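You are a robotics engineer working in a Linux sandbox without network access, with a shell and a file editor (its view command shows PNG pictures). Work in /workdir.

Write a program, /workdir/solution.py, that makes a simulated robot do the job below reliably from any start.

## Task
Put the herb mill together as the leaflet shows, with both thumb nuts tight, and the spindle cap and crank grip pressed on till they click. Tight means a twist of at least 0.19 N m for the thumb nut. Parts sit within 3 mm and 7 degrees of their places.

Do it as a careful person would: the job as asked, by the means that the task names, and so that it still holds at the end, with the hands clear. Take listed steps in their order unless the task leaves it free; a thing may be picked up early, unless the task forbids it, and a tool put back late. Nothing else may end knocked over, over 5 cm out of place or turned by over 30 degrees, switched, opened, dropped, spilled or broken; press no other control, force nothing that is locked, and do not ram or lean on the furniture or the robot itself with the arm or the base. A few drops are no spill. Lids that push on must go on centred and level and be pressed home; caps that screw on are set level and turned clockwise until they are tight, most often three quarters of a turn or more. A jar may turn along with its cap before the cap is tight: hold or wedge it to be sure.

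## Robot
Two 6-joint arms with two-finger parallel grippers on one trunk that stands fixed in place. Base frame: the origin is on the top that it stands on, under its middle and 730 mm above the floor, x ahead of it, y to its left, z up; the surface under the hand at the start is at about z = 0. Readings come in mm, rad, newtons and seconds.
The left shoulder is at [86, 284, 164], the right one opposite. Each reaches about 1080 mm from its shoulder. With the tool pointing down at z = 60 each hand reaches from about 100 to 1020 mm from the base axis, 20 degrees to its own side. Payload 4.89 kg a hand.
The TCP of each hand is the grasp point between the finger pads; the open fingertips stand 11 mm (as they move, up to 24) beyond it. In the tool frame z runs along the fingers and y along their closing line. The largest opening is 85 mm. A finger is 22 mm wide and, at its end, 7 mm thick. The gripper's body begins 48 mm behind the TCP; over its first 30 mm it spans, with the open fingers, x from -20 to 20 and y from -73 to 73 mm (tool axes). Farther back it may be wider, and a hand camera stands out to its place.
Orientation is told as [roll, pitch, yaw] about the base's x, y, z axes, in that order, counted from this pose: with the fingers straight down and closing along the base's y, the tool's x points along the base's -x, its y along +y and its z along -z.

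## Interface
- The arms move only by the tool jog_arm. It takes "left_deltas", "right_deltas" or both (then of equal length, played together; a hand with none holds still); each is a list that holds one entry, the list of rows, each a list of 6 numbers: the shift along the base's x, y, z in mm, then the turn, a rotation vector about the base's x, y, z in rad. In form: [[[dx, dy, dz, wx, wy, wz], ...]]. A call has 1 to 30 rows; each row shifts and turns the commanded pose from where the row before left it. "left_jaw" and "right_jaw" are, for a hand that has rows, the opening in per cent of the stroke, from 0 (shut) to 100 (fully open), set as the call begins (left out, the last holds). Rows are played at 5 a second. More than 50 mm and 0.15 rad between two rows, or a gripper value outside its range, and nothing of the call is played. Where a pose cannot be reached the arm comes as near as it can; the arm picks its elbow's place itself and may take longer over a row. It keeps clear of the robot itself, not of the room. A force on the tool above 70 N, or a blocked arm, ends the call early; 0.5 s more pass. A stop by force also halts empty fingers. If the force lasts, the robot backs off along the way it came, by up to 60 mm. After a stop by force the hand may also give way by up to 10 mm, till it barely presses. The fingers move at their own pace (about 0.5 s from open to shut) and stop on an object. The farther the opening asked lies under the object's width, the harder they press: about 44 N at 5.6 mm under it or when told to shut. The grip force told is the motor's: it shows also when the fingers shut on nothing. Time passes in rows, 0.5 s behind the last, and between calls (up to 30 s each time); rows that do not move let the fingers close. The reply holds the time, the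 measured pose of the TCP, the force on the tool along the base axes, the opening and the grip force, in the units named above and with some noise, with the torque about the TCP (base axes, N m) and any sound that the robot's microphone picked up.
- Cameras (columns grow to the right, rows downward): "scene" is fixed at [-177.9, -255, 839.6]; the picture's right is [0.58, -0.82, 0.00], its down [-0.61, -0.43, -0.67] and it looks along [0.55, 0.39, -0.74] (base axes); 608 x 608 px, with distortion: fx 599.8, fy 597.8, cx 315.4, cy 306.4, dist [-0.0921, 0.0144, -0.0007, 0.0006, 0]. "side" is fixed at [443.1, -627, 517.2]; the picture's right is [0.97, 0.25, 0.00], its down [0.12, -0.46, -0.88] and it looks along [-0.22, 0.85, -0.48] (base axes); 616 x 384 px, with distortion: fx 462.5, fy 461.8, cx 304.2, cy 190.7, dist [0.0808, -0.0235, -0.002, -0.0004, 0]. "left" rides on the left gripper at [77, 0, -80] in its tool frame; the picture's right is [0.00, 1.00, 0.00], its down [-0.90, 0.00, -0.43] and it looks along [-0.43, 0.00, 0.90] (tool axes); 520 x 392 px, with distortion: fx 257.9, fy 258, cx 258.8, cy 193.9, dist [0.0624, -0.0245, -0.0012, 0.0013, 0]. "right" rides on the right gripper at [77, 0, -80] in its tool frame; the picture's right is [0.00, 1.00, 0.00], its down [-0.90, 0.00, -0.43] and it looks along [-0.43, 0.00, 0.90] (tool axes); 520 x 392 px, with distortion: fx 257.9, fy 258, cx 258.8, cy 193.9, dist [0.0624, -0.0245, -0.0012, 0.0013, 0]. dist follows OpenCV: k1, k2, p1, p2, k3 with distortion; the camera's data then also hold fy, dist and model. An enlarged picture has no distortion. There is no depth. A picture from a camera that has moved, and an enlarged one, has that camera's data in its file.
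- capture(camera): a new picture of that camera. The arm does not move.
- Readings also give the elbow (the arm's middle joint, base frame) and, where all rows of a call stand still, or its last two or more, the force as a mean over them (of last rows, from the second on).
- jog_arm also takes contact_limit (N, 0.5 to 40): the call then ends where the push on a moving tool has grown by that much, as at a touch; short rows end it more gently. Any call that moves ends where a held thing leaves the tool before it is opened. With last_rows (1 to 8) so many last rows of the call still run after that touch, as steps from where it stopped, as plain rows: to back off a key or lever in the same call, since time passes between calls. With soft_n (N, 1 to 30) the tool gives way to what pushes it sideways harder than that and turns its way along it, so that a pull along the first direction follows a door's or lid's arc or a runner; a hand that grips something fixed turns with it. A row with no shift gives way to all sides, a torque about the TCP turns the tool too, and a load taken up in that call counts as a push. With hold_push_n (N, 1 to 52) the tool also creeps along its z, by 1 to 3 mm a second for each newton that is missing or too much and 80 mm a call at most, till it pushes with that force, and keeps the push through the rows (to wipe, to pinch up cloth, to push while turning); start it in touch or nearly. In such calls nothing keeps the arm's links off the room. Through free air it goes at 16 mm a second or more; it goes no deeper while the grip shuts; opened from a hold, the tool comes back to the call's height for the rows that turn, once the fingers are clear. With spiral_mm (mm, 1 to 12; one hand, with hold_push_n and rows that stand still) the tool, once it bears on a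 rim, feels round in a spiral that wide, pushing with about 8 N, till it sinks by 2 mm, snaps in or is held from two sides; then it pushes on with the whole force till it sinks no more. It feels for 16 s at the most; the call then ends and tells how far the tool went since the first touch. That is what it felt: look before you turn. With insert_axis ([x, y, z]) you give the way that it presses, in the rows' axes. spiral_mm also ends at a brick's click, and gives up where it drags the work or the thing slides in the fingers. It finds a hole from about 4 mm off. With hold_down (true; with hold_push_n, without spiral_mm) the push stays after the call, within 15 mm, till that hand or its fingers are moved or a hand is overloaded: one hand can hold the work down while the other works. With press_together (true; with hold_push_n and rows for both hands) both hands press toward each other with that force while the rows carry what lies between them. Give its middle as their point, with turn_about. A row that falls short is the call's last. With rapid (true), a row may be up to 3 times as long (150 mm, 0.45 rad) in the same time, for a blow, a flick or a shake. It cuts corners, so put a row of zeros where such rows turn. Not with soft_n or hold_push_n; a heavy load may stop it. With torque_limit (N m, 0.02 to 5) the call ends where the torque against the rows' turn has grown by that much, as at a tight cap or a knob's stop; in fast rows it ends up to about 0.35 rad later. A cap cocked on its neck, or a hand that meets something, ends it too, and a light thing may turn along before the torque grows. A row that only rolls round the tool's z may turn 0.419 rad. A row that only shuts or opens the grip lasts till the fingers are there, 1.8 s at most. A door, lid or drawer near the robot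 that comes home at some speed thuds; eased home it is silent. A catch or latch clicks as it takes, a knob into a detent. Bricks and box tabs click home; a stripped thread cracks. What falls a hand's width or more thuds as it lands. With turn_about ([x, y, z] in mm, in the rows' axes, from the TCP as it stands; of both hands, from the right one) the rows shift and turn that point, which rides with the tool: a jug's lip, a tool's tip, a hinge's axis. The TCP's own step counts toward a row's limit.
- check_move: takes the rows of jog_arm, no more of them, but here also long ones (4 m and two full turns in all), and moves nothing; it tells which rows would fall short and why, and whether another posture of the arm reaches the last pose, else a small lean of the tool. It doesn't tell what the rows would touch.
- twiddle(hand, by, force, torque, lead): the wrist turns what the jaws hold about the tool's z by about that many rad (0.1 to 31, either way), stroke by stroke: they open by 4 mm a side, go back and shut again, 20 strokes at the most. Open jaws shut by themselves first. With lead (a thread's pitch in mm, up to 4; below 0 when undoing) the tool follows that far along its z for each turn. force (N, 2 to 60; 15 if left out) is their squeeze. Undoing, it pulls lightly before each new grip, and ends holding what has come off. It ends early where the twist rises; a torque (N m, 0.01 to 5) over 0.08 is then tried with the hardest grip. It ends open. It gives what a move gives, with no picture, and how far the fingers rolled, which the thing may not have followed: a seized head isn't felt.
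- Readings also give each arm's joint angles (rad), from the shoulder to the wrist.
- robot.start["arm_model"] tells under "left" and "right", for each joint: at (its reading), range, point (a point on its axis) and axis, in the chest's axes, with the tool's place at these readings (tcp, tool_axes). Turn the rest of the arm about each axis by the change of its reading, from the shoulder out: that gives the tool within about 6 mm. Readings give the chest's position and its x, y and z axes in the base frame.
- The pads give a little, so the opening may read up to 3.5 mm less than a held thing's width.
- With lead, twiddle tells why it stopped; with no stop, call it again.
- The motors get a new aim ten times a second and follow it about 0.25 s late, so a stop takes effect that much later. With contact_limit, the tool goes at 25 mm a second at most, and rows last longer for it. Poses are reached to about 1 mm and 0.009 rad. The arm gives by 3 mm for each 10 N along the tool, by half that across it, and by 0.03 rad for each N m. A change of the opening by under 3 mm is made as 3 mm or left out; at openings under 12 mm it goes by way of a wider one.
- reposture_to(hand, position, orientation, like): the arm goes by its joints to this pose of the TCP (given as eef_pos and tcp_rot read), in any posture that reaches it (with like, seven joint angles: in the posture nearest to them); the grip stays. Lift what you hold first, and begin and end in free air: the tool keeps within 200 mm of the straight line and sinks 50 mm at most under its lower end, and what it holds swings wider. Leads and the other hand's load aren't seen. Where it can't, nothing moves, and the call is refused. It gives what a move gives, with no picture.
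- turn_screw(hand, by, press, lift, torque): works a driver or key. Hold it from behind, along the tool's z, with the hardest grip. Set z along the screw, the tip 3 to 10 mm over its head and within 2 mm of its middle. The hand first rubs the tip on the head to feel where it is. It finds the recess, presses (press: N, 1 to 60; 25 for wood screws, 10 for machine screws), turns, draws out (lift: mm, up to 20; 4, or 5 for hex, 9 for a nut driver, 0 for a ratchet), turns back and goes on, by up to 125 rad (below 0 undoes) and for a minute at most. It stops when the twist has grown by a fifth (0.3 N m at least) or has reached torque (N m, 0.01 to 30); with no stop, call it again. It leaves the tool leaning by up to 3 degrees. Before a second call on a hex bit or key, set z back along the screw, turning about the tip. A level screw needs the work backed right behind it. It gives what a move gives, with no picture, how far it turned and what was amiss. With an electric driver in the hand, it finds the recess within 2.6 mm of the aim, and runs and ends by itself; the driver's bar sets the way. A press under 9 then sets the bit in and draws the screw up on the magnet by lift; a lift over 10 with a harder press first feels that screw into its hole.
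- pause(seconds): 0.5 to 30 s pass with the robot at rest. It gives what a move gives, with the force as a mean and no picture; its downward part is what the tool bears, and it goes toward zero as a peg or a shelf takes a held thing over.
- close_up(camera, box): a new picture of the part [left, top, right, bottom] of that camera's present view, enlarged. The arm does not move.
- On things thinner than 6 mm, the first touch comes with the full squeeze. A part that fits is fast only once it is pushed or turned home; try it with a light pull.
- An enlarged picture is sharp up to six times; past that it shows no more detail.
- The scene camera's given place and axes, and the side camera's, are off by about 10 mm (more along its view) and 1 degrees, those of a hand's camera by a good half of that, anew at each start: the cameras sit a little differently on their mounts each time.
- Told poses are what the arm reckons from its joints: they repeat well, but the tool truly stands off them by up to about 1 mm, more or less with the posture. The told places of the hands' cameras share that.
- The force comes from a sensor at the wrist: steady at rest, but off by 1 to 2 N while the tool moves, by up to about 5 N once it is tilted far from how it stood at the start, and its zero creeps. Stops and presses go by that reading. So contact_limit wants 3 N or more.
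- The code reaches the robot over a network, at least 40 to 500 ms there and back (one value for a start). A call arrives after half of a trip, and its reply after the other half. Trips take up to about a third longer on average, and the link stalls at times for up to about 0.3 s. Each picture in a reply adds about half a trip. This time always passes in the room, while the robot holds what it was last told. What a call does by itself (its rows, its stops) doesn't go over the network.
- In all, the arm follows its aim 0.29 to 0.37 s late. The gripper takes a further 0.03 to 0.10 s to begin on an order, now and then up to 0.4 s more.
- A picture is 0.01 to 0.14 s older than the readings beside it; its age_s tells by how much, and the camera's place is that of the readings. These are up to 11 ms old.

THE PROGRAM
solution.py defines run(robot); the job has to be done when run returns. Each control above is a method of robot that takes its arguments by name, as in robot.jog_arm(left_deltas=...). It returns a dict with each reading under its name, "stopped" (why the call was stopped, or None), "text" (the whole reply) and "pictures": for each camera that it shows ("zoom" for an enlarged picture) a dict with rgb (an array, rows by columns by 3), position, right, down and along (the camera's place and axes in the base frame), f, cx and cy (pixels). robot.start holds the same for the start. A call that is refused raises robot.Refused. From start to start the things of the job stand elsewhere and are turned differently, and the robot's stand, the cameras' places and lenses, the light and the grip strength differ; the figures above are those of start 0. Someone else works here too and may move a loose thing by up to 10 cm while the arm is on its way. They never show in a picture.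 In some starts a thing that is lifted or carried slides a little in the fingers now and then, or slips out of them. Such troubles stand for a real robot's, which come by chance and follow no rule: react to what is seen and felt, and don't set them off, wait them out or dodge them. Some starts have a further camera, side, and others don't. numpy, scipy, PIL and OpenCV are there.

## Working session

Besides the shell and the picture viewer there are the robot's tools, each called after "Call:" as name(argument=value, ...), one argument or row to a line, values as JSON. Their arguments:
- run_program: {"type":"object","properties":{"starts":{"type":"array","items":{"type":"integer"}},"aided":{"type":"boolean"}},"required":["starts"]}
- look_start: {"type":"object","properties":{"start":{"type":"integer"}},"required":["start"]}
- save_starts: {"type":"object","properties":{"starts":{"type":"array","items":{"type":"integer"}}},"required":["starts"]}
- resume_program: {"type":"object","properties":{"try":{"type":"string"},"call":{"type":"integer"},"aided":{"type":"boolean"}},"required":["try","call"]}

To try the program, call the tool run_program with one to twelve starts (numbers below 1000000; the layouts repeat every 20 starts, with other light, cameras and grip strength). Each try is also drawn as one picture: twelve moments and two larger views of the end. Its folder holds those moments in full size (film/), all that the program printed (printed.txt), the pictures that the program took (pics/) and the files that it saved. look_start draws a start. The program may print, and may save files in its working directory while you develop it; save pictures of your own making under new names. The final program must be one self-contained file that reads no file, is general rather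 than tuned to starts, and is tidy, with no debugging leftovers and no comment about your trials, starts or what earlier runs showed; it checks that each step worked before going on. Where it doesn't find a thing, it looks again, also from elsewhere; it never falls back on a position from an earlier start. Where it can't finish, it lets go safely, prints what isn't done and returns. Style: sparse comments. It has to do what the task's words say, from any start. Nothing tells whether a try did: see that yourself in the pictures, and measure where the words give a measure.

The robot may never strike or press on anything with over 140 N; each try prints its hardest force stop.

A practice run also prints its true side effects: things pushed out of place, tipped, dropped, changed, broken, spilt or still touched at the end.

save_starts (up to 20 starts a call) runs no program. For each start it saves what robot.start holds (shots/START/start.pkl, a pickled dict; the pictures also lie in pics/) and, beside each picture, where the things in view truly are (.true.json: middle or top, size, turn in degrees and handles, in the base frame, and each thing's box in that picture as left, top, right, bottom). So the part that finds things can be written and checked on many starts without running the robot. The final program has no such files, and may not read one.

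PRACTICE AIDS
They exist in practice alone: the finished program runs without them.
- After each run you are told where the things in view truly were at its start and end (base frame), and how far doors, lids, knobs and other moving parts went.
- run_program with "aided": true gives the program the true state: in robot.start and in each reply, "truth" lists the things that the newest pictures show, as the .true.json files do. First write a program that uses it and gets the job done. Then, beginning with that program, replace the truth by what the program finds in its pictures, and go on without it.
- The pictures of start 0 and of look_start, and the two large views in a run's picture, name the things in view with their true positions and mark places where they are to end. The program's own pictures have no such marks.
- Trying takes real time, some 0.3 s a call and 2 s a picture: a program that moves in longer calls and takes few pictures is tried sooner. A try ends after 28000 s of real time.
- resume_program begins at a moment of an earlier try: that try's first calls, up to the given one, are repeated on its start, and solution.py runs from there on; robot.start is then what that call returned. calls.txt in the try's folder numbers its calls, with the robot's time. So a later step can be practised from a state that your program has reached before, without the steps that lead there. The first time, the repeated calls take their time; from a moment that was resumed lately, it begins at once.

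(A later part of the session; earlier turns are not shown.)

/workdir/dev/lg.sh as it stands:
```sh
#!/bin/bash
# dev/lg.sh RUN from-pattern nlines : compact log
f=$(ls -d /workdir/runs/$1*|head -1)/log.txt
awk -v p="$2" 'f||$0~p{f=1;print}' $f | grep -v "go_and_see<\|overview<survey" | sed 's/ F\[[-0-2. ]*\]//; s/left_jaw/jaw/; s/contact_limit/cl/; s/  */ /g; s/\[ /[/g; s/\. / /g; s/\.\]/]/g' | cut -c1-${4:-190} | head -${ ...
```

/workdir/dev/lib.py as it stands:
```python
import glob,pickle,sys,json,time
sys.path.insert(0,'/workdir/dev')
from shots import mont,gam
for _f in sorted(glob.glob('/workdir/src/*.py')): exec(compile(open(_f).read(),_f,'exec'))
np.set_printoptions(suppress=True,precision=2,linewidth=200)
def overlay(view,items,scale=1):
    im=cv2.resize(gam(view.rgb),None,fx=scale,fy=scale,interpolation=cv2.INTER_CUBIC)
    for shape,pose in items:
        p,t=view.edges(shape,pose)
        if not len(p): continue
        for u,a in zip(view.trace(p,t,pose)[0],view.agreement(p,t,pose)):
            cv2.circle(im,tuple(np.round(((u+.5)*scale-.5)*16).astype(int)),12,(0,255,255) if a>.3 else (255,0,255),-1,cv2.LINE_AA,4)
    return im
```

```bash
cd /workdir && cat > dev/l2.sh <<'EOF'
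#!/bin/bash
/workdir/dev/lg.sh "$1" "$2" 3000 ${4:-170} | grep -v "settle<\|follow<travel<overview\|follow<travel<go_and" | head -${3:-80}
EOF
chmod +x dev/l2.sh; dev/l2.sh 029_start13 "== bring_out drawer" 24; grep "TRUTH drawer" runs/029_start13/log.txt | head; dev/l2.sh 029_start3 "== clear_site" 150 | grep -v "take<lift<\|check_hold" | cut -c1-150
```

```text
== bring_out drawer
#77 t122 follow<take<lift l [205.1 269.2 69.2] [-0 25 3] w71.2 g0 jaw=84 
 fit32 take<lift drawer q0.92 d[-0.1 -0.2 0 0 0 -0.1] at [212 270 0] yaw 93.6
#79 t125 take<lift<bring_out l [204.8 269.9 28.9] [-0 25 3] w71.2 g0 cl=7 
#80 t127 set_opening<take<lift l [204.9 269.9 29.1] [-0 25 3] w59.6 g26 jaw=0 
#81 t128 set_opening<take<lift l [204.9 269.9 29 ] [-0 25 3] w71.2 g0 jaw=84 
!! bring_out: the fingers did not close on the drawer
!! clear_site: the fingers did not close on the drawer
#82 t130 rise<back_off<run l [205.1 270 52.9] [-0 25 3] w71.2 g0 
== clear_site 
 fit33 inspect<see housing q0.90 d[0.2 -0.3 0 0 0 -0 ] at [138.9 116.2 0 ] yaw 167.3
 fit34 measure_mill<clear_site housing q0.86 d[0.1 0.2 0 0 0 0 ] at [138.7 116 0 ] yaw 167.3
== choose_site 
 -> [-90.2 127.3 0 0 0 0 ]
 fit35 inspect<see drawer q0.82 d[0.2 0.6 0 0 0 0.1] at [211.3 270.2 0 ] yaw 93.7
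== bring_out drawer
#96 t153 follow<take<lift l [204.6 269.9 68.4] [0 25 4] w71.2 g0 jaw=84 
 fit36 take<lift drawer q0.91 d[-0.1 -0.5 0 0 0 -0.2] at [211.8 270.2 0 ] yaw 93.6
#98 t156 take<lift<bring_out l [204.5 270.2 28.5] [0 25 4] w71.2 g0 cl=7 
#99 t158 set_opening<take<lift l [204.6 270.2 28.7] [0 25 4] w59.6 g26 jaw=0 
#100 t159 set_opening<take<lift l [204.6 270.2 28.7] [0 25 4] w71.2 g0 jaw=84 
!! bring_out: the fingers did not close on the drawer
!! clear_site: the fingers did not close on the drawer
#101 t161 rise<back_off<run l [204.6 270.4 52.6] [0 25 4] w71.2 g0 
      TRUTH drawer [186.0, 268.0, 19.0] yaw 94.0 tilt 0 z [0.0, 38.0]
      TRUTH drawer [184.0, 269.0, 19.0] yaw 94.0 tilt 0 z [0.0, 38.0]
== clear_site 
 fit29 inspect<see housing q0.89 d[0.6 -0.1 0 0 0 0.1] at [234.1 187.2 0 ] yaw -113.1
 fit30 measure_mill<clear_site housing q0.88 d[-0.1 0 0 0 0 0 ] at [234.2 187.3 0 ] yaw -113.1
== choose_site 
 -> [91.6 91.2 0 0 0 24 ]
 fit31 inspect<see drawer q0.76 d[0.3 0.1 0 0 0 -0.5] at [204.8 439.1 0 ] yaw -151.2
== bring_out drawer
#62 t99 follow<take<lift l [227.8 397.2 67.6] [0 35 -61] w71.2 g0 jaw=84 
 fit32 take<lift drawer q0.78 d[-0.1 -0.5 0 0 0 0.2] at [204.7 439.6 0 ] yaw -151.0
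#68 t106 set_opening<take<lift l [228.1 397.3 27.5] [0 35 -61] w56.0 g22 jaw=0 
#69 t108 rise<lift<bring_out l [227.6 397.2 67.4] [0 35 -61] w56.0 g22 
 TRUTH drawer [217.0, 417.0, 59.0] yaw -151.0 tilt 0 z [40.0, 78.0]
== set_down 
!! set_down: the left hand has no free way
!! bring_out: the left hand has no free way
!! clear_site: the left hand has no free way
#71 t110 rise<back_off<run l [227.6 397.2 67.3] [0 35 -61] w56.0 g22 
== clear_site 
 TRUTH drawer [235.0, 169.0, 197.0] yaw -151.0 tilt 15 z [165.0, 229.0]
 fit35 inspect<see housing q0.80 d[-0.2 -0.6 0 0 0 -0.4] at [233.7 187.7 0 ] yaw -113.4
 TRUTH drawer [247.0, 166.0, 162.0] yaw -151.0 tilt 15 z [130.0, 194.0]
 fit36 measure_mill<clear_site housing q0.81 d[0.1 0.3 0 0 0 0.2] at [233.9 187.5 0 ] yaw -113.2
== choose_site 
 -> [91.4 91.4 0 0 0 24 ]
 TRUTH drawer [259.0, 140.0, 247.0] yaw -151.0 tilt 15 z [214.0, 279.0]
 fit37 inspect<see drawer q0.64 d[-0.5 0.1 -0 -0 -0 0.1] at [249.7 157.7 221.6] yaw -150.9
== bring_out drawer
#85 t134 follow<take<lift l [250.7 156.6 292.8] [-0 -30 -61] w72.0 g0 jaw=84 heard: thud
 TRUTH drawer [366.0, 124.0, 17.0] yaw -79.0 tilt 175 z [-7.0, 40.0]
 fit38 take<lift drawer q0.08 d[-1.7 -3.5 0 -0 -0 1.5] at [253.1 154.6 234.2] yaw -149.0
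!! bring_out: the drawer is no longer where it was
!! clear_site: the drawer is no longer where it was
#87 t135 rise<back_off<run l [250.8 156.6 292.8] [-0 -30 -61] w72.0 g0 
== set_down 
#89 t141 follow<travel<set_down l [248.1 349.6 52.8] [0 35 -0] w72.0 g0 
#90 t143 set_down<back_off<run l [248.5 349.7 24.7] [0 35 -0] w72.0 g0 cl=4 
#91 t144 set_opening<let_go<set_down l [248.5 349.7 24.7] [0 35 -0] w84.0 g0 jaw=98.8 
#92 t146 rise<set_down<back_off l [247.9 349.7 55 ] [0 35 -0] w84.0 g0 
== clear_site 
 fit39 inspect<see housing q0.86 d[0.5 0.3 0 0 0 0.2] at [233.9 187 0 ] yaw -113.1
 fit40 measure_mill<clear_site housing q0.86 d[-0.1 0 0 0 0 -0 ] at [234 187.1 0 ] yaw -113.1
== choose_site 
 -> [91.6 91.2 0 0 0 24 ]
#103 t167 overview<find<clear_site l [225.8 323.8 194.8] [0 25 -45] w84.0 g0 
 candidates drawer 0.29@61,347 0.25@297,297 0.24@272,488 0.22@293,398
== survey 
 candidates drawer 0.59@391,129 0.41@305,-216 0.33@626,506 0.28@11,-254
 candidates drawer 0.59@391,129 0.41@305,-216 0.33@626,506 0.28@11,-254
 fit44 inspect<identify drawer q0.55 d[0.3 0.1 0 0 0 -1.5] at [390.4 129.6 0 ] yaw 100.2
 fit45 inspect<identify drawer q0.33 d[-5.4 6.6 0 0 0 -0 ] at [298.3 -221.4 0 ] yaw 90.1
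 fit46 inspect<identify drawer q0.25 d[4.2 -3.3 0 0 0 -0.1] at [629.2 510.5 0 ] yaw 90.2
== survey 
 candidates drawer 0.54@389,131 0.33@298,-216 0.32@206,-216 0.26@151,504
 candidates drawer 0.54@389,131 0.33@298,-216 0.32@206,-216 0.26@151,504
 fit49 inspect<identify drawer q0.56 d[-2.2 -0.3 0 0 0 1.6] at [390.1 128.8 0 ] yaw 101.6
 fit50 inspect<identify drawer q0.32 d[-5.1 0 0 0 0 1.3] at [297.4 -221.4 0 ] yaw 90.1
#184 CHECK way_to<travel<go_and_see left hand would fall short: row 8 (row 8: the arm would meet the other arm; short by 5.0 mm and 0.052 rad; no clea
 fit51 inspect<identify drawer q0.21 d[-5.1 4.7 0 0 0 1.2] at [201.4 -221.3 0 ] yaw 90.2
 fit52 inspect<see drawer q0.60 d[-0.5 -0.1 0 0 0 -0.5] at [390.3 128.3 0 ] yaw 101.1
 fit53 inspect<see drawer q0.61 d[0 -0.1 0 0 0 -0.1] at [390.4 128.3 0 ] yaw 101.0
== bring_out drawer
#198 t270 follow<take<lift l [325.9 115.7 70.5] [0 -0 11] w72.0 g0 jaw=84 
 fit54 take<lift drawer q0.45 d[1.1 0.4 0 0 0 -0.1] at [389.8 129.4 0 ] yaw 100.9
#204 t278 set_opening<take<lift l [326.2 116 30.6] [0 -0 11] w56.0 g22 jaw=0 
#205 t279 rise<lift<bring_out l [325.8 115.9 69.4] [0 -0 11] w56.0 g22 
 TRUTH drawer [366.0, 124.0, 56.0] yaw -79.0 tilt 175 z [32.0, 80.0]
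== set_down 
#208 t284 follow<travel<set_down l [200 -64.3 54.4] [0 4 -90] w56.0 g22 
 TRUTH drawer [200.0, -104.0, 38.0] yaw -180.0 tilt 180 z [18.0, 57.0]
 TRUTH drawer [201.0, -105.0, 19.0] yaw -180.0 tilt 177 z [-2.0, 41.0]
#210 t288 set_opening<let_go<set_down l [200.2 -65 34.2] [0 4 -90] w68.4 g0 jaw=80 
 TRUTH drawer [201.0, -103.0, 17.0] yaw -180.0 tilt 175 z [-7.0, 40.0]
!! bring_out: the drawer has shifted in the fingers
!! clear_site: the drawer has shifted in the fingers
#212 t291 rise<back_off<run l [199.8 -64.6 64.5] [0 4 -90] w68.4 g0 
== clear_site 
 fit57 inspect<see housing q0.82 d[-0.7 -0.1 0 0 0 0.1] at [234.2 187.8 0 ] yaw -113.0
 fit58 measure_mill<clear_site housing q0.80 d[0.5 -0.1 0 0 0 -0 ] at [233.9 187.3 0 ] yaw -113.1
== choose_site 
 -> [91.6 91.2 0 0 0 24 ]
 fit59 inspect<see crank q0.87 d[-0.2 -0.6 0 0 0 0.1] at [256.1 -100.8 0 ] yaw 64.3
== bring_out crank
#226 t316 follow<take<lift l [287.2 -37.1 54.3] [-0 -0 -55] w22.4 g0 jaw=25.9 
 fit60 take<lift crank q0.82 d[-0.4 -0.3 0 0 0 -0.1] at [256.2 -101.2 0 ] yaw 64.2
#232 t323 set_opening<take<lift l [287.3 -37.4 30.4] [0 0 -56] w6.1 g21 jaw=0 
#233 t324 rise<lift<bring_out l [287.3 -37.4 69.9] [0 0 -56] w6.1 g21 
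 TRUTH crank [272.0, -70.0, 49.0] yaw 64.0 tilt 0 z [40.0, 59.0]
== set_down 
#236 t327 follow<travel<set_down l [310 -50.3 54.3] [0 1 -74] w6.1 g20 
 TRUTH crank [285.0, -76.0, 33.0] yaw 46.0 tilt 1 z [23.0, 43.0]
#237 t330 set_down<bring_out<clear_site l [310.6 -50.7 30.2] [0 1 -74] w6.1 g20 cl=4 stopped in row 10 (left hand): TOUCH
 TRUTH crank [285.0, -76.0, 10.0] yaw 45.0 tilt 0 z [0.0, 19.0]
#238 t331 set_opening<let_go<set_down l [310.6 -50.7 30.2] [0 1 -74] w18.1 g0 jaw=21.3 
#239 t333 rise<set_down<bring_out l [310 -50.2 60.2] [0 1 -74] w18.1 g0 
 fit63 inspect<see nut q0.65 d[0.3 -0.5 0 0 0 0 ] at [200.9 7.8 0 ] yaw 0.0
== bring_out nut
#245 t338 follow<take<lift l [201.1 7.8 57.8] [0 0 -75] w40.5 g0 jaw=47.9 
 fit64 take<lift nut q0.62 d[0.1 -0.5 0 0 0 0 ] at [201 7.4 0 ] yaw 0.0
#248 t342 set_opening<take<lift l [200.9 7.7 27.7] [0 0 -75] w24.3 g22 jaw=0 
#249 t343 rise<lift<bring_out l [200.9 8.3 68.1] [0 0 -75] w24.3 g22 
 TRUTH nut [201.0, 8.0, 51.0] yaw 24.0 tilt 1 z [40.0, 63.0]
== set_down 
#252 t347 follow<travel<set_down l [380.5 110.7 53.4] [0 0 -120] w24.3 g22 
 TRUTH nut [381.0, 110.0, 37.0] yaw -22.0 tilt 1 z [26.0, 48.0]
#253 t350 set_down<bring_out<clear_site l [380.5 110.7 27.7] [0 0 -120] w24.3 g22 cl=4 stopped in row 10 (left hand): TOUCH
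 TRUTH nut [381.0, 110.0, 11.0] yaw -21.0 tilt 1 z [0.0, 22.0]
#254 t351 set_opening<let_go<set_down l [380.5 110.7 27.7] [0 0 -120] w36.5 g0 jaw=42.7 
#255 t352 rise<set_down<bring_out l [380.5 110.7 57.9] [0 0 -120] w36.5 g0 
 fit67 inspect<see nut q0.72 d[-0.1 -0.7 0 0 0 0 ] at [78.2 82.2 0 ] yaw 0.0
== bring_out nut
#261 t361 follow<take<lift l [88.7 82.6 57.7] [-0 35 -0] w40.5 g0 jaw=47.9 
 fit68 take<lift nut q0.72 d[0.2 0.1 0 0 0 0 ] at [78.4 82.3 0 ] yaw 0.0
#267 t367 set_opening<take<lift l [89 82.6 27.6] [-0 35 -0] w24.3 g22 jaw=0 
#268 t369 rise<lift<bring_out l [88 82.4 67 ] [-0 35 -0] w24.3 g22 
 TRUTH nut [78.0, 83.0, 51.0] yaw 19.0 tilt 1 z [40.0, 62.0]
== set_down 
#271 t375 follow<travel<set_down l [379.9 40 53.2] [-0 35 -90] w24.3 g22 
 TRUTH nut [380.0, 50.0, 37.0] yaw -72.0 tilt 1 z [26.0, 48.0]
#272 t378 set_down<bring_out<clear_site l [380.2 39.6 27.5] [-0 35 -90] w24.3 g22 cl=4 stopped in row 10 (left hand): TOUCH
 TRUTH nut [380.0, 50.0, 11.0] yaw -72.0 tilt 1 z [0.0, 22.0]
#273 t379 set_opening<let_go<set_down l [380.2 39.6 27.5] [-0 35 -90] w36.9 g0 jaw=42.7 
#274 t380 rise<set_down<bring_out l [380.3 39.4 57.4] [-0 35 -90] w36.9 g0 
 fit71 inspect<see cone q0.86 d[0.3 0.2 0 0 0 -0.2] at [54.2 283.5 0 ] yaw 14.3
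== bring_out cone
#280 t388 follow<take<lift l [56.5 271 53.6] [-0 45 -76] w47.1 g0 F[-2 -1 -3] jaw=55.6 
 fit72 take<lift cone q0.87 d[0.1 -0.1 0 0 0 -0 ] at [54.3 283.4 0 ] yaw 14.3
#283 t391 set_opening<take<lift l [57.6 270.7 24.4] [0 45 -76] w31.5 g22 jaw=0 
#284 t393 rise<lift<bring_out l [57.2 271.7 63.2] [0 45 -76] w31.5 g22 F[-1 -1 -3] 
 TRUTH cone [54.0, 284.0, 49.0] yaw -97.0 tilt 0 z [39.0, 59.0]
== set_down 
```

```bash
cd /workdir && dev/l2.sh 029_start4 "== slide_housing" 130 | grep -v "take<lift<" | cut -c1-150
```

```text
== slide_housing 
 fit51 inspect<see housing q0.93 d[-0.9 0.2 0 0 0 -0.1] at [356.3 254.2 0 ] yaw 89.6
#166 t304 follow<take<slide_housing l [355.4 255 97 ] [0 0 59] w26.5 g0 jaw=30.6 
 fit52 take<slide_housing housing q0.88 d[0.1 -0.5 0 0 0 0.1] at [356.8 254.3 0 ] yaw 89.7
#168 t306 take<slide_housing<clear_site l [355 255 85.5] [0 0 59] w26.5 g0 cl=7 
#172 t312 set_opening<take<slide_housing l [356.5 254 85.6] [0 0 60] w17.3 g21 jaw=0 
#173 t315 slide_housing<clear_site<run l [321.7 243.4 85.7] [0 -0 36] w18.0 g21 F[7 2 1] cl=25 
 TRUTH housing [338.0, 244.0, 52.0] yaw 84.0 tilt 0 z [0.0, 104.0]
#174 t317 set_opening<let_go<slide_housing l [321.7 243.4 85.7] [0 -0 36] w25.6 g0 jaw=30.6 
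#175 t319 rise<slide_housing<clear_site l [319.3 243.1 135 ] [0 0 36] w25.6 g0 
 fit53 inspect<see housing q0.46 d[2.3 -1.2 0 0 -0 3.6] at [324.5 245.5 0.1] yaw 69.5
#182 t330 overview<find<slide_housing l [322.7 209.8 194.8] [-0 25 -90] w84.8 g0 
 candidates housing 0.84@325,247 0.25@331,304 0.14@349,292 0.13@294,223
 fit55 inspect<see housing q0.85 d[-0.1 -0.1 0 0 0 0 ] at [325 246.8 0 ] yaw 83.6
== slide_in drawer
 fit56 inspect<see drawer q0.89 d[0.2 0.5 0 0 0 0.1] at [230 110.1 0 ] yaw -180.0
#196 t354 follow<take<lift l [228.3 95.7 69.6] [-0 -0 90] w72.0 g0 jaw=84 
 fit57 take<lift drawer q0.86 d[-0.3 0.6 0 0 0 -0.2] at [230.2 109.5 0 ] yaw 179.8
#202 t364 set_opening<take<lift l [229.1 97.2 30 ] [-0 -0 90] w56.0 g20 jaw=0 
#203 t366 rise<lift<fetch l [229.2 97.2 69.4] [-0 -0 90] w56.0 g20 
 TRUTH drawer [229.0, 85.0, 59.0] yaw -180.0 tilt 0 z [40.0, 78.0]
 fit58 check_hold<lift drawer q0.74 d[0.2 -0.8 -0.3 0 -0 0.6] at [228.7 110.8 39 ] yaw -179.5
 fit59 check_hold<lift drawer q0.74 d[0.1 -1.3 9.1 -0 -0 0.1] at [228.7 111.3 38.4] yaw -180.0
#206 t373 follow<travel<approach l [448.5 233 62.3] [-0 -0 -6] w56.0 g21 
 TRUTH drawer [437.0, 234.0, 51.0] yaw 84.0 tilt 0 z [32.0, 71.0]
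 fit60 check_hold<approach drawer q0.76 d[0.1 -0.5 0.1 -0 -0 0.2] at [463.3 231.2 31.6] yaw 84.0
 fit61 check_hold<approach drawer q0.78 d[-0.1 -3.8 9.9 -5.1 -0 0.1] at [466.5 230.6 31.5] yaw 83.9
== set_down 
#209 t379 follow<travel<set_down l [243.8 80.2 57.3] [-0 5 0] w56.0 g20 
 TRUTH drawer [231.0, 79.0, 48.0] yaw 90.0 tilt 5 z [24.0, 71.0]
#210 t382 set_down<check_hold<approach l [244.2 80.1 31.7] [-0 5 0] w56.0 g21 cl=4 stopped in row 10 (left hand): TOUCH
 TRUTH drawer [231.0, 79.0, 22.0] yaw 90.0 tilt 5 z [-2.0, 45.0]
#211 t384 set_opening<let_go<set_down l [244.2 80 31.7] [-0 5 0] w68.4 g0 jaw=80 
 TRUTH drawer [230.0, 79.0, 19.0] yaw 90.0 tilt 0 z [0.0, 38.0]
#212 t385 rise<set_down<check_hold l [243.7 80.3 62.2] [-0 5 0] w68.4 g0 
!! slide_in: the drawer has shifted in the fingers
#213 t387 rise<back_off<fit l [243.7 80.3 62.1] [-0 5 0] w68.4 g0 
== slide_in drawer
 fit62 inspect<see drawer q0.92 d[0.2 3.8 0 0 0 0.5] at [255.5 80.2 0 ] yaw 90.5
#219 t393 follow<take<lift l [241.6 80.6 69.9] [-0 0 0] w71.3 g0 jaw=84 
 fit63 take<lift drawer q0.88 d[0 0.6 0 0 0 -0.1] at [254.9 80.2 0 ] yaw 90.4
#225 t403 set_opening<take<lift l [241.8 80.3 30.4] [0 0 1] w56.0 g21 F[0 1 4] jaw=0 
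#226 t404 rise<lift<fetch l [241.9 80.2 69.8] [0 0 1] w56.0 g20 
 TRUTH drawer [230.0, 79.0, 58.0] yaw 91.0 tilt 0 z [39.0, 77.0]
 fit64 check_hold<lift drawer q0.76 d[-0.1 0.3 -0.3 -0 0 -0.2] at [255.2 80 39 ] yaw 90.4
 fit65 check_hold<lift drawer q0.80 d[0 -0 8.9 1 -0 0 ] at [255.5 80.1 38.2] yaw 90.6
#229 t411 follow<travel<approach l [449 233.2 62.9] [0 -1 -6] w56.0 g21 
 fit66 check_hold<approach drawer q0.76 d[0.1 0.7 0.4 0 -0 0.2] at [462.4 231.9 31.8] yaw 84.1
 fit67 check_hold<approach drawer q0.77 d[-0.1 -2.6 10.9 -5.6 0 -0.2] at [465.6 231.4 32.3] yaw 83.7
== set_down 
#232 t417 follow<travel<set_down l [246 80 56.7] [0 5 0] w56.0 g21 
 TRUTH drawer [233.0, 79.0, 46.0] yaw 90.0 tilt 4 z [23.0, 70.0]
#233 t420 set_down<check_hold<approach l [246.5 79.8 32.3] [0 5 0] w56.0 g21 cl=4 stopped in row 10 (left hand): TOUCH
 TRUTH drawer [234.0, 79.0, 22.0] yaw 90.0 tilt 4 z [-1.0, 45.0]
#234 t422 set_opening<let_go<set_down l [246.5 80.8 32.2] [0 5 0] w68.4 g0 jaw=80 
 TRUTH drawer [232.0, 80.0, 19.0] yaw 90.0 tilt 0 z [0.0, 38.0]
#235 t423 rise<set_down<check_hold l [246 80.5 62.1] [0 5 0] w68.4 g0 
!! slide_in: the drawer has shifted in the fingers
#236 t425 rise<back_off<fit l [246.1 80.5 62.1] [0 5 0] w68.4 g0 
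== slide_in drawer
 fit68 inspect<see drawer q0.92 d[0.2 2.5 0 0 0 0.1] at [257.9 80 0 ] yaw 90.1
#242 t431 follow<take<lift l [245.4 79.4 69.9] [0 0 -0] w71.3 g0 jaw=84 
 fit69 take<lift drawer q0.89 d[0 0.6 0 0 0 -0.1] at [257.3 80.1 0 ] yaw 90.0
#245 t437 set_opening<take<lift l [244.6 79.8 30 ] [-0 -0 0] w56.0 g21 jaw=0 
#246 t439 rise<lift<fetch l [244.6 80.3 69.8] [-0 -0 0] w56.0 g21 
 TRUTH drawer [232.0, 79.0, 59.0] yaw 90.0 tilt 0 z [40.0, 78.0]
 fit70 check_hold<lift drawer q0.75 d[0 0.4 -0 0 -0 0.1] at [257.5 79.6 39.8] yaw 90.1
 fit71 check_hold<lift drawer q0.77 d[0 -0.3 9.1 0.9 0 0.1] at [258.1 79.7 38.9] yaw 90.1
#249 t445 follow<travel<approach l [450.5 232.9 63.1] [-0 -1 -6] w56.0 g21 
 TRUTH drawer [439.0, 234.0, 52.0] yaw 84.0 tilt 1 z [32.0, 72.0]
 fit72 check_hold<approach drawer q0.76 d[0.1 0.7 0.4 -0 -0 0.1] at [463.8 231.1 32.6] yaw 84.0
 fit73 check_hold<approach drawer q0.78 d[0.1 -3.3 10 -4.8 0 0 ] at [467.7 230.7 32.2] yaw 83.9
== set_down 
#252 t451 follow<travel<set_down l [245.5 80 56.7] [0 4 -0] w56.0 g20 
#253 t454 set_down<check_hold<approach l [246 79.7 31.2] [-0 4 -0] w56.0 g21 cl=4 stopped in row 10 (left hand): TOUCH
#254 t456 set_opening<let_go<set_down l [246 79.7 31.2] [-0 4 -0] w68.4 g0 jaw=80 
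#255 t458 rise<set_down<check_hold l [245.6 80 61.4] [-0 4 -0] w68.4 g0 
!! slide_in: the drawer has shifted in the fingers
#256 t459 rise<back_off<fit l [245.5 80 61.3] [-0 4 -0] w68.4 g0 
== slide_in drawer
 fit74 inspect<see drawer q0.93 d[0.6 2.8 0 0 0 0.3] at [257.8 80.3 0 ] yaw 90.1
#262 t466 follow<take<lift l [244.9 80.3 70 ] [-0 0 0] w71.3 g0 jaw=84 
 fit75 take<lift drawer q0.90 d[-0.1 0.5 0 0 0 -0.1] at [257.3 80.2 0 ] yaw 90.0
#265 t471 set_opening<take<lift l [245.2 80.2 30.6] [-0 0 0] w56.0 g20 jaw=0 
#266 t473 rise<lift<fetch l [245 80.4 69.8] [-0 0 0] w56.0 g21 
 fit76 check_hold<lift drawer q0.79 d[0 0.3 -0.1 -0 -0 -0.1] at [257.3 80 39.2] yaw 90.0
 fit77 check_hold<lift drawer q0.79 d[0 0.3 9.9 0.1 0 -0.1] at [257.3 80.1 39.1] yaw 90.0
#269 t479 follow<travel<approach l [452.2 232.1 63 ] [-0 -0 -6] w56.0 g20 
 fit78 check_hold<approach drawer q0.76 d[0 -0.1 0 0 -0 0.1] at [464.4 230.6 32.3] yaw 83.5
 fit79 check_hold<approach drawer q0.79 d[0.1 -3.5 9.6 -4.4 -0 0 ] at [467.8 230.3 31.9] yaw 83.5
== set_down 
#272 t486 follow<travel<set_down l [247.5 79.2 58.3] [0 5 0] w56.0 g21 
 TRUTH drawer [234.0, 79.0, 48.0] yaw 90.0 tilt 4 z [25.0, 71.0]
#273 t489 set_down<check_hold<approach l [247.4 79.2 32 ] [0 4 0] w56.0 g21 cl=4 stopped in row 10 (left hand): TOUCH
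#274 t490 set_opening<let_go<set_down l [247.4 79.2 32 ] [0 4 0] w68.4 g0 jaw=80 
 TRUTH drawer [234.0, 78.0, 19.0] yaw 90.0 tilt 0 z [0.0, 38.0]
#275 t492 rise<set_down<check_hold l [247.3 79.4 62 ] [0 4 0] w68.4 g0 
!! slide_in: the drawer has shifted in the fingers
#276 t493 rise<back_off<fit l [247.3 79.4 61.9] [0 4 0] w68.4 g0 
== slide_in drawer
 fit80 inspect<see drawer q0.93 d[-0.5 1 0 0 0 0.2] at [259.7 78.8 0 ] yaw 90.3
#282 t500 follow<take<lift l [247.8 78.6 69.8] [0 0 0] w71.3 g0 jaw=84 
 fit81 take<lift drawer q0.89 d[-0.2 0.6 0 0 0 -0.1] at [259.1 78.6 0 ] yaw 90.1
#288 t510 set_opening<take<lift l [247.1 78.6 30.2] [-0 0 0] w56.0 g21 jaw=0 
#289 t511 rise<lift<fetch l [247.1 78.5 69.9] [-0 0 0] w56.0 g21 
 TRUTH drawer [234.0, 78.0, 59.0] yaw 90.0 tilt 0 z [40.0, 78.0]
 fit82 check_hold<lift drawer q0.80 d[-0.1 0.4 -0.2 -0 0 -0.2] at [259.4 78.2 39.1] yaw 90.0
 fit83 check_hold<lift drawer q0.80 d[-0 0.3 9.7 0.2 -0 -0.1] at [259.4 78.3 39 ] yaw 90.1
#292 t517 follow<travel<approach l [451.8 232.8 61.9] [0 0 -6] w56.0 g21 
 fit84 check_hold<approach drawer q0.79 d[0 -0.2 -0 0 0 0.1] at [463.9 231.2 31.7] yaw 83.9
 fit85 check_hold<approach drawer q0.79 d[0.1 -3.5 9.4 -4 -0 0.1] at [467.3 230.8 31.1] yaw 83.9
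 fit86 approach<slide_in housing q0.86 d[-1.1 0.4 0 0 0 0 ] at [324.5 245.8 0 ] yaw 83.7
 TRUTH drawer [431.0, 234.0, 31.0] yaw 84.0 tilt 0 z [11.0, 50.0]
#298 t527 slide_in<fit<run l [398.5 238.2 42.1] [-0 0 -6] w56.0 g21 cl=5 
 TRUTH drawer [386.0, 239.0, 31.0] yaw 83.0 tilt 0 z [12.0, 50.0]
#299 t528 slide_in<fit<run l [398.5 238.4 40.2] [-0 0 -6] w56.0 g21 cl=3 stopped in row 3 (left hand): TOUCH
 TRUTH drawer [386.0, 239.0, 29.0] yaw 83.0 tilt 0 z [10.0, 48.0]
#300 t530 set_opening<let_go<slide_in l [398.5 238.4 40.2] [-0 0 -6] w66.4 g0 jaw=77.6 
#301 t532 rise<slide_in<fit l [398.6 238.2 85.2] [-0 0 -6] w66.4 g0 
#303 t534 follow<travel<slide_in l [455.3 232.2 74.5] [0 -0 -7] w0.0 g16 jaw=0 
#304 t536 slide_in<fit<run l [454.6 231.8 44 ] [0 -0 -7] w0.0 g16 cl=5 
#305 t540 slide_in<fit<run l [406.2 237.5 44 ] [0 -0 -7] w0.0 g11 cl=5 stopped in row 13 (left hand): TOUCH
 TRUTH drawer [343.0, 244.0, 29.0] yaw 84.0 tilt 0 z [10.0, 48.0]
#306 t541 slide_in<fit<run l [415.6 235.9 43.7] [0 -0 -6] w0.0 g17 
#307 t543 rise<slide_in<fit l [415.7 236.3 93.7] [-0 -0 -6] w0.0 g16 
```

```bash
cd /workdir && grep -n "^!!\|-> False\|== pinch_on\|== press_on" runs/029_start20/log.txt runs/029_start4/log.txt | cut -c1-140; dev/l2.sh 029_start20 "== slide_in" 60 | grep -v "take<lift<" | cut -c1-150
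```

```text
runs/029_start20/log.txt:352:!! slip_on: the hopper slipped out of the fingers
runs/029_start20/log.txt:650:== pinch_on grip
runs/029_start20/log.txt:661:!! slip_on: the fingers did not close on the grip
runs/029_start20/log.txt:662:!! pinch_on: the fingers did not close on the grip
runs/029_start20/log.txt:664:== pinch_on grip
runs/029_start20/log.txt:731:== press_on cap
runs/029_start4/log.txt:242:!! slide_in: the drawer has shifted in the fingers
runs/029_start4/log.txt:270:!! slide_in: the drawer has shifted in the fingers
runs/029_start4/log.txt:293:!! slide_in: the drawer has shifted in the fingers
runs/029_start4/log.txt:316:!! slide_in: the drawer has shifted in the fingers
runs/029_start4/log.txt:506:   -> False
runs/029_start4/log.txt:527:!! bring_out: the ring has shifted in the fingers
runs/029_start4/log.txt:528:!! slip_on: the ring has shifted in the fingers
runs/029_start4/log.txt:921:== pinch_on grip
runs/029_start4/log.txt:960:== press_on grip
runs/029_start4/log.txt:979:== press_on cap
== slide_in drawer
 fit42 inspect<see drawer q0.86 d[1.1 0.5 0 0 0 0.3] at [366.9 454.3 0 ] yaw -140.1
#155 t231 follow<take<lift l [375.9 445.1 68.9] [-0 0 130] w71.3 g0 jaw=84 
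 fit43 take<lift drawer q0.78 d[0.1 0.1 0 0 0 0.1] at [366.8 454.2 0 ] yaw -140.0
#161 t240 set_opening<take<lift l [376 445.2 29.2] [-0 0 130] w56.1 g30 jaw=0 
#162 t242 rise<lift<fetch l [375.9 445.3 69 ] [-0 0 130] w56.1 g30 
 TRUTH drawer [384.0, 435.0, 59.0] yaw -140.0 tilt 0 z [40.0, 78.0]
 fit44 check_hold<lift drawer q0.68 d[-0.1 0 -0.1 -0 -0 -0.3] at [367.7 454.7 39.5] yaw -140.4
 fit45 check_hold<lift drawer q0.67 d[-0.1 0.1 9.8 0.3 -0 -0.2] at [367.7 454.6 39.4] yaw -140.3
#165 t248 follow<travel<approach l [496.1 154 60.7] [0 -0 15] w56.1 g31 
 TRUTH drawer [483.0, 150.0, 51.0] yaw 105.0 tilt 0 z [31.0, 70.0]
 fit46 check_hold<approach drawer q0.71 d[-0 0.5 0.2 0 -0 0 ] at [507.8 156.8 31.8] yaw 105.0
 fit47 check_hold<approach drawer q0.72 d[0.1 0.1 9.7 0.5 0 0.1] at [508.3 157 31.3] yaw 105.1
 fit48 approach<slide_in housing q0.80 d[-1.4 -0.1 0 0 0 -0 ] at [373 119.7 0 ] yaw 104.5
 TRUTH drawer [475.0, 148.0, 31.0] yaw 105.0 tilt 1 z [11.0, 50.0]
#171 t257 slide_in<fit<run l [443.7 140.2 41.4] [-0 -1 15] w56.1 g31 cl=5 
 TRUTH drawer [431.0, 137.0, 31.0] yaw 105.0 tilt 1 z [12.0, 51.0]
#172 t258 slide_in<fit<run l [443.6 139.8 39.7] [-0 -1 15] w56.1 g30 cl=3 stopped in row 3 (left hand): TOUCH
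#173 t260 set_opening<let_go<slide_in l [443.6 139.8 39.7] [-0 -1 15] w66.0 g0 jaw=77.8 
 TRUTH drawer [431.0, 136.0, 29.0] yaw 105.0 tilt 0 z [10.0, 48.0]
#174 t261 rise<slide_in<fit l [443.5 139.6 85.2] [-0 -1 15] w66.0 g0 
#176 t268 follow<travel<slide_in l [499 153.5 74.2] [0 0 -165] w0.0 g25 jaw=0 
#177 t270 slide_in<fit<run l [499 153.4 44.1] [0 0 -165] w0.0 g26 cl=5 
#178 t274 slide_in<fit<run l [452.1 141.4 44.9] [0 0 -165] w0.0 g21 cl=5 stopped in row 13 (left hand): TOUCH
 TRUTH drawer [390.0, 125.0, 29.0] yaw 105.0 tilt 0 z [10.0, 48.0]
#179 t275 slide_in<fit<run l [461.5 143.5 43.9] [0 0 -165] w0.0 g25 
#180 t277 rise<slide_in<fit l [461.3 143.7 93.7] [0 0 -165] w0.0 g25 
== is_seated drawer
 fit49 measure_mill<is_seated housing q0.87 d[-0.7 -0.1 0 0 0 -0 ] at [372.9 120.4 0 ] yaw 104.6
 fit50 is_seated<fit drawer q0.75 d[-0.1 0.4 0.1 0.4 -0.1 -0 ] at [415.9 131.4 10.1] yaw 104.6
 fit51 is_seated<fit drawer q0.70 d[-0.2 24.4 0.1 0.1 0.2 -0 ] at [415.9 131.4 10.1] yaw 104.6
 -> True
== slip_on spindle
 fit52 inspect<see stand q0.90 d[-0.6 -0.7 0 0 0 0.1] at [360.9 317.5 0 ] yaw 20.2
#195 t293 follow<take<lift l [361.2 317.6 148.2] [-0 -0 -160] w24.8 g0 jaw=28.2 
 fit53 take<lift spindle q0.92 d[-0.1 -0.4 0 0 0 -0.4] at [360.9 317.1 4 ] yaw 19.7
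#198 t298 set_opening<take<lift l [361.2 317.5 96.7] [-0 -0 -160] w8.1 g31 jaw=0 
#199 t300 rise<lift<fetch l [361.2 317.5 136.5] [-0 -0 -160] w8.1 g31 
 TRUTH spindle [361.0, 317.0, 98.0] yaw -70.0 tilt 0 z [44.0, 153.0]
 fit54 check_hold<lift spindle q0.70 d[0 0 0.2 0 -0 0.2] at [361.3 317.2 44.2] yaw 20.4
 fit55 check_hold<lift spindle q0.73 d[-0 0 -10.8 0 -0 0.3] at [361.3 317.2 23.2] yaw 20.5
#202 t304 follow<travel<approach l [373.2 120 164.7] [-0 -0 -165] w8.1 g31 
 TRUTH spindle [373.0, 120.0, 126.0] yaw -82.0 tilt 0 z [72.0, 181.0]
 fit56 check_hold<approach spindle q0.62 d[0 0 0 0 0 0.1] at [373.1 119.7 72.4] yaw 14.8
 fit57 check_hold<approach spindle q0.62 d[0 0 10 0 0 0] at [373.1 119.7 72.4] yaw 14.8
 fit58 approach<slip_on housing q0.80 d[0.1 -0 0 0 0 -0.1] at [372.9 120.5 0 ] yaw 104.5
#205 t308 lower<slip_on<fit l [373 120.2 141.1] [-0 -0 -165] w8.1 g31 F[-1 0 3] cl=4 
 TRUTH spindle [373.0, 120.0, 103.0] yaw -82.0 tilt 0 z [48.0, 157.0]
#206 t310 set_opening<let_go<slip_on l [373 120.1 139.7] [-0 -0 -165] w19.5 g0 jaw=23.6 
#207 t312 rise<slip_on<fit l [372.8 120.2 185.5] [-0 -0 -165] w19.5 g0 
== is_seated spindle
 fit59 measure_mill<is_seated housing q0.88 d[-0 0.1 0 0 0 -0 ] at [372.8 120.4 0 ] yaw 104.6
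 fit60 is_seated<fit spindle q0.83 d[-0.3 -0.1 0 -0.3 -0 -7.1] at [373 120.1 48 ] yaw 97.5
 fit61 is_seated<fit spindle q0.84 d[-0.3 -0.2 -29 -0.3 -0 -4 ] at [373.1 120.1 48 ] yaw 100.6
 -> True
== slip_on spring
 fit62 inspect<see spring q0.82 d[-0.1 -0.5 0 0 0 0 ] at [189.3 122.9 0 ] yaw 0.0
#222 t328 follow<take<lift l [188.9 123.1 47.4] [0 0 -165] w31.3 g0 jaw=36.2 
```

```bash
cd /workdir && cat dev/fits.py; python3 dev/fits.py runs/029_start4 2 1.2 60 61 60r 86r
```

```text
"""python3 dev/fits.py RUN ncols scale idx... : fitted outlines of logged fits"""
from lib import *
def fits(run): return pickle.load(open(run+'/fits.pkl','rb'))
def unpack(p):
    bl=[(P,SHAPES[k] if isinstance(k,str) else fingers_shape(2*(abs(k)-3.7))) for P,k in p['blockers']]
    return View(dict(p,rgb=cv2.imdecode(p['jpg'],1)),p['pose'],bl)
if __name__=='__main__':
    S=fits(sys.argv[1]);ims=[];lab=[]
    for a in sys.argv[4:]:
        raw=a.endswith('r');s=S[int(a.rstrip('r'))]
        for p in s['views']: ims.append(overlay(unpack(p),[] if raw else [(SHAPES[s['kind']],s['pose'])]));lab.append(a+' '+s['tag'])
    mont(ims,int(sys.argv[2]),'/workdir/v/m.png',lab,float(sys.argv[3]))
```

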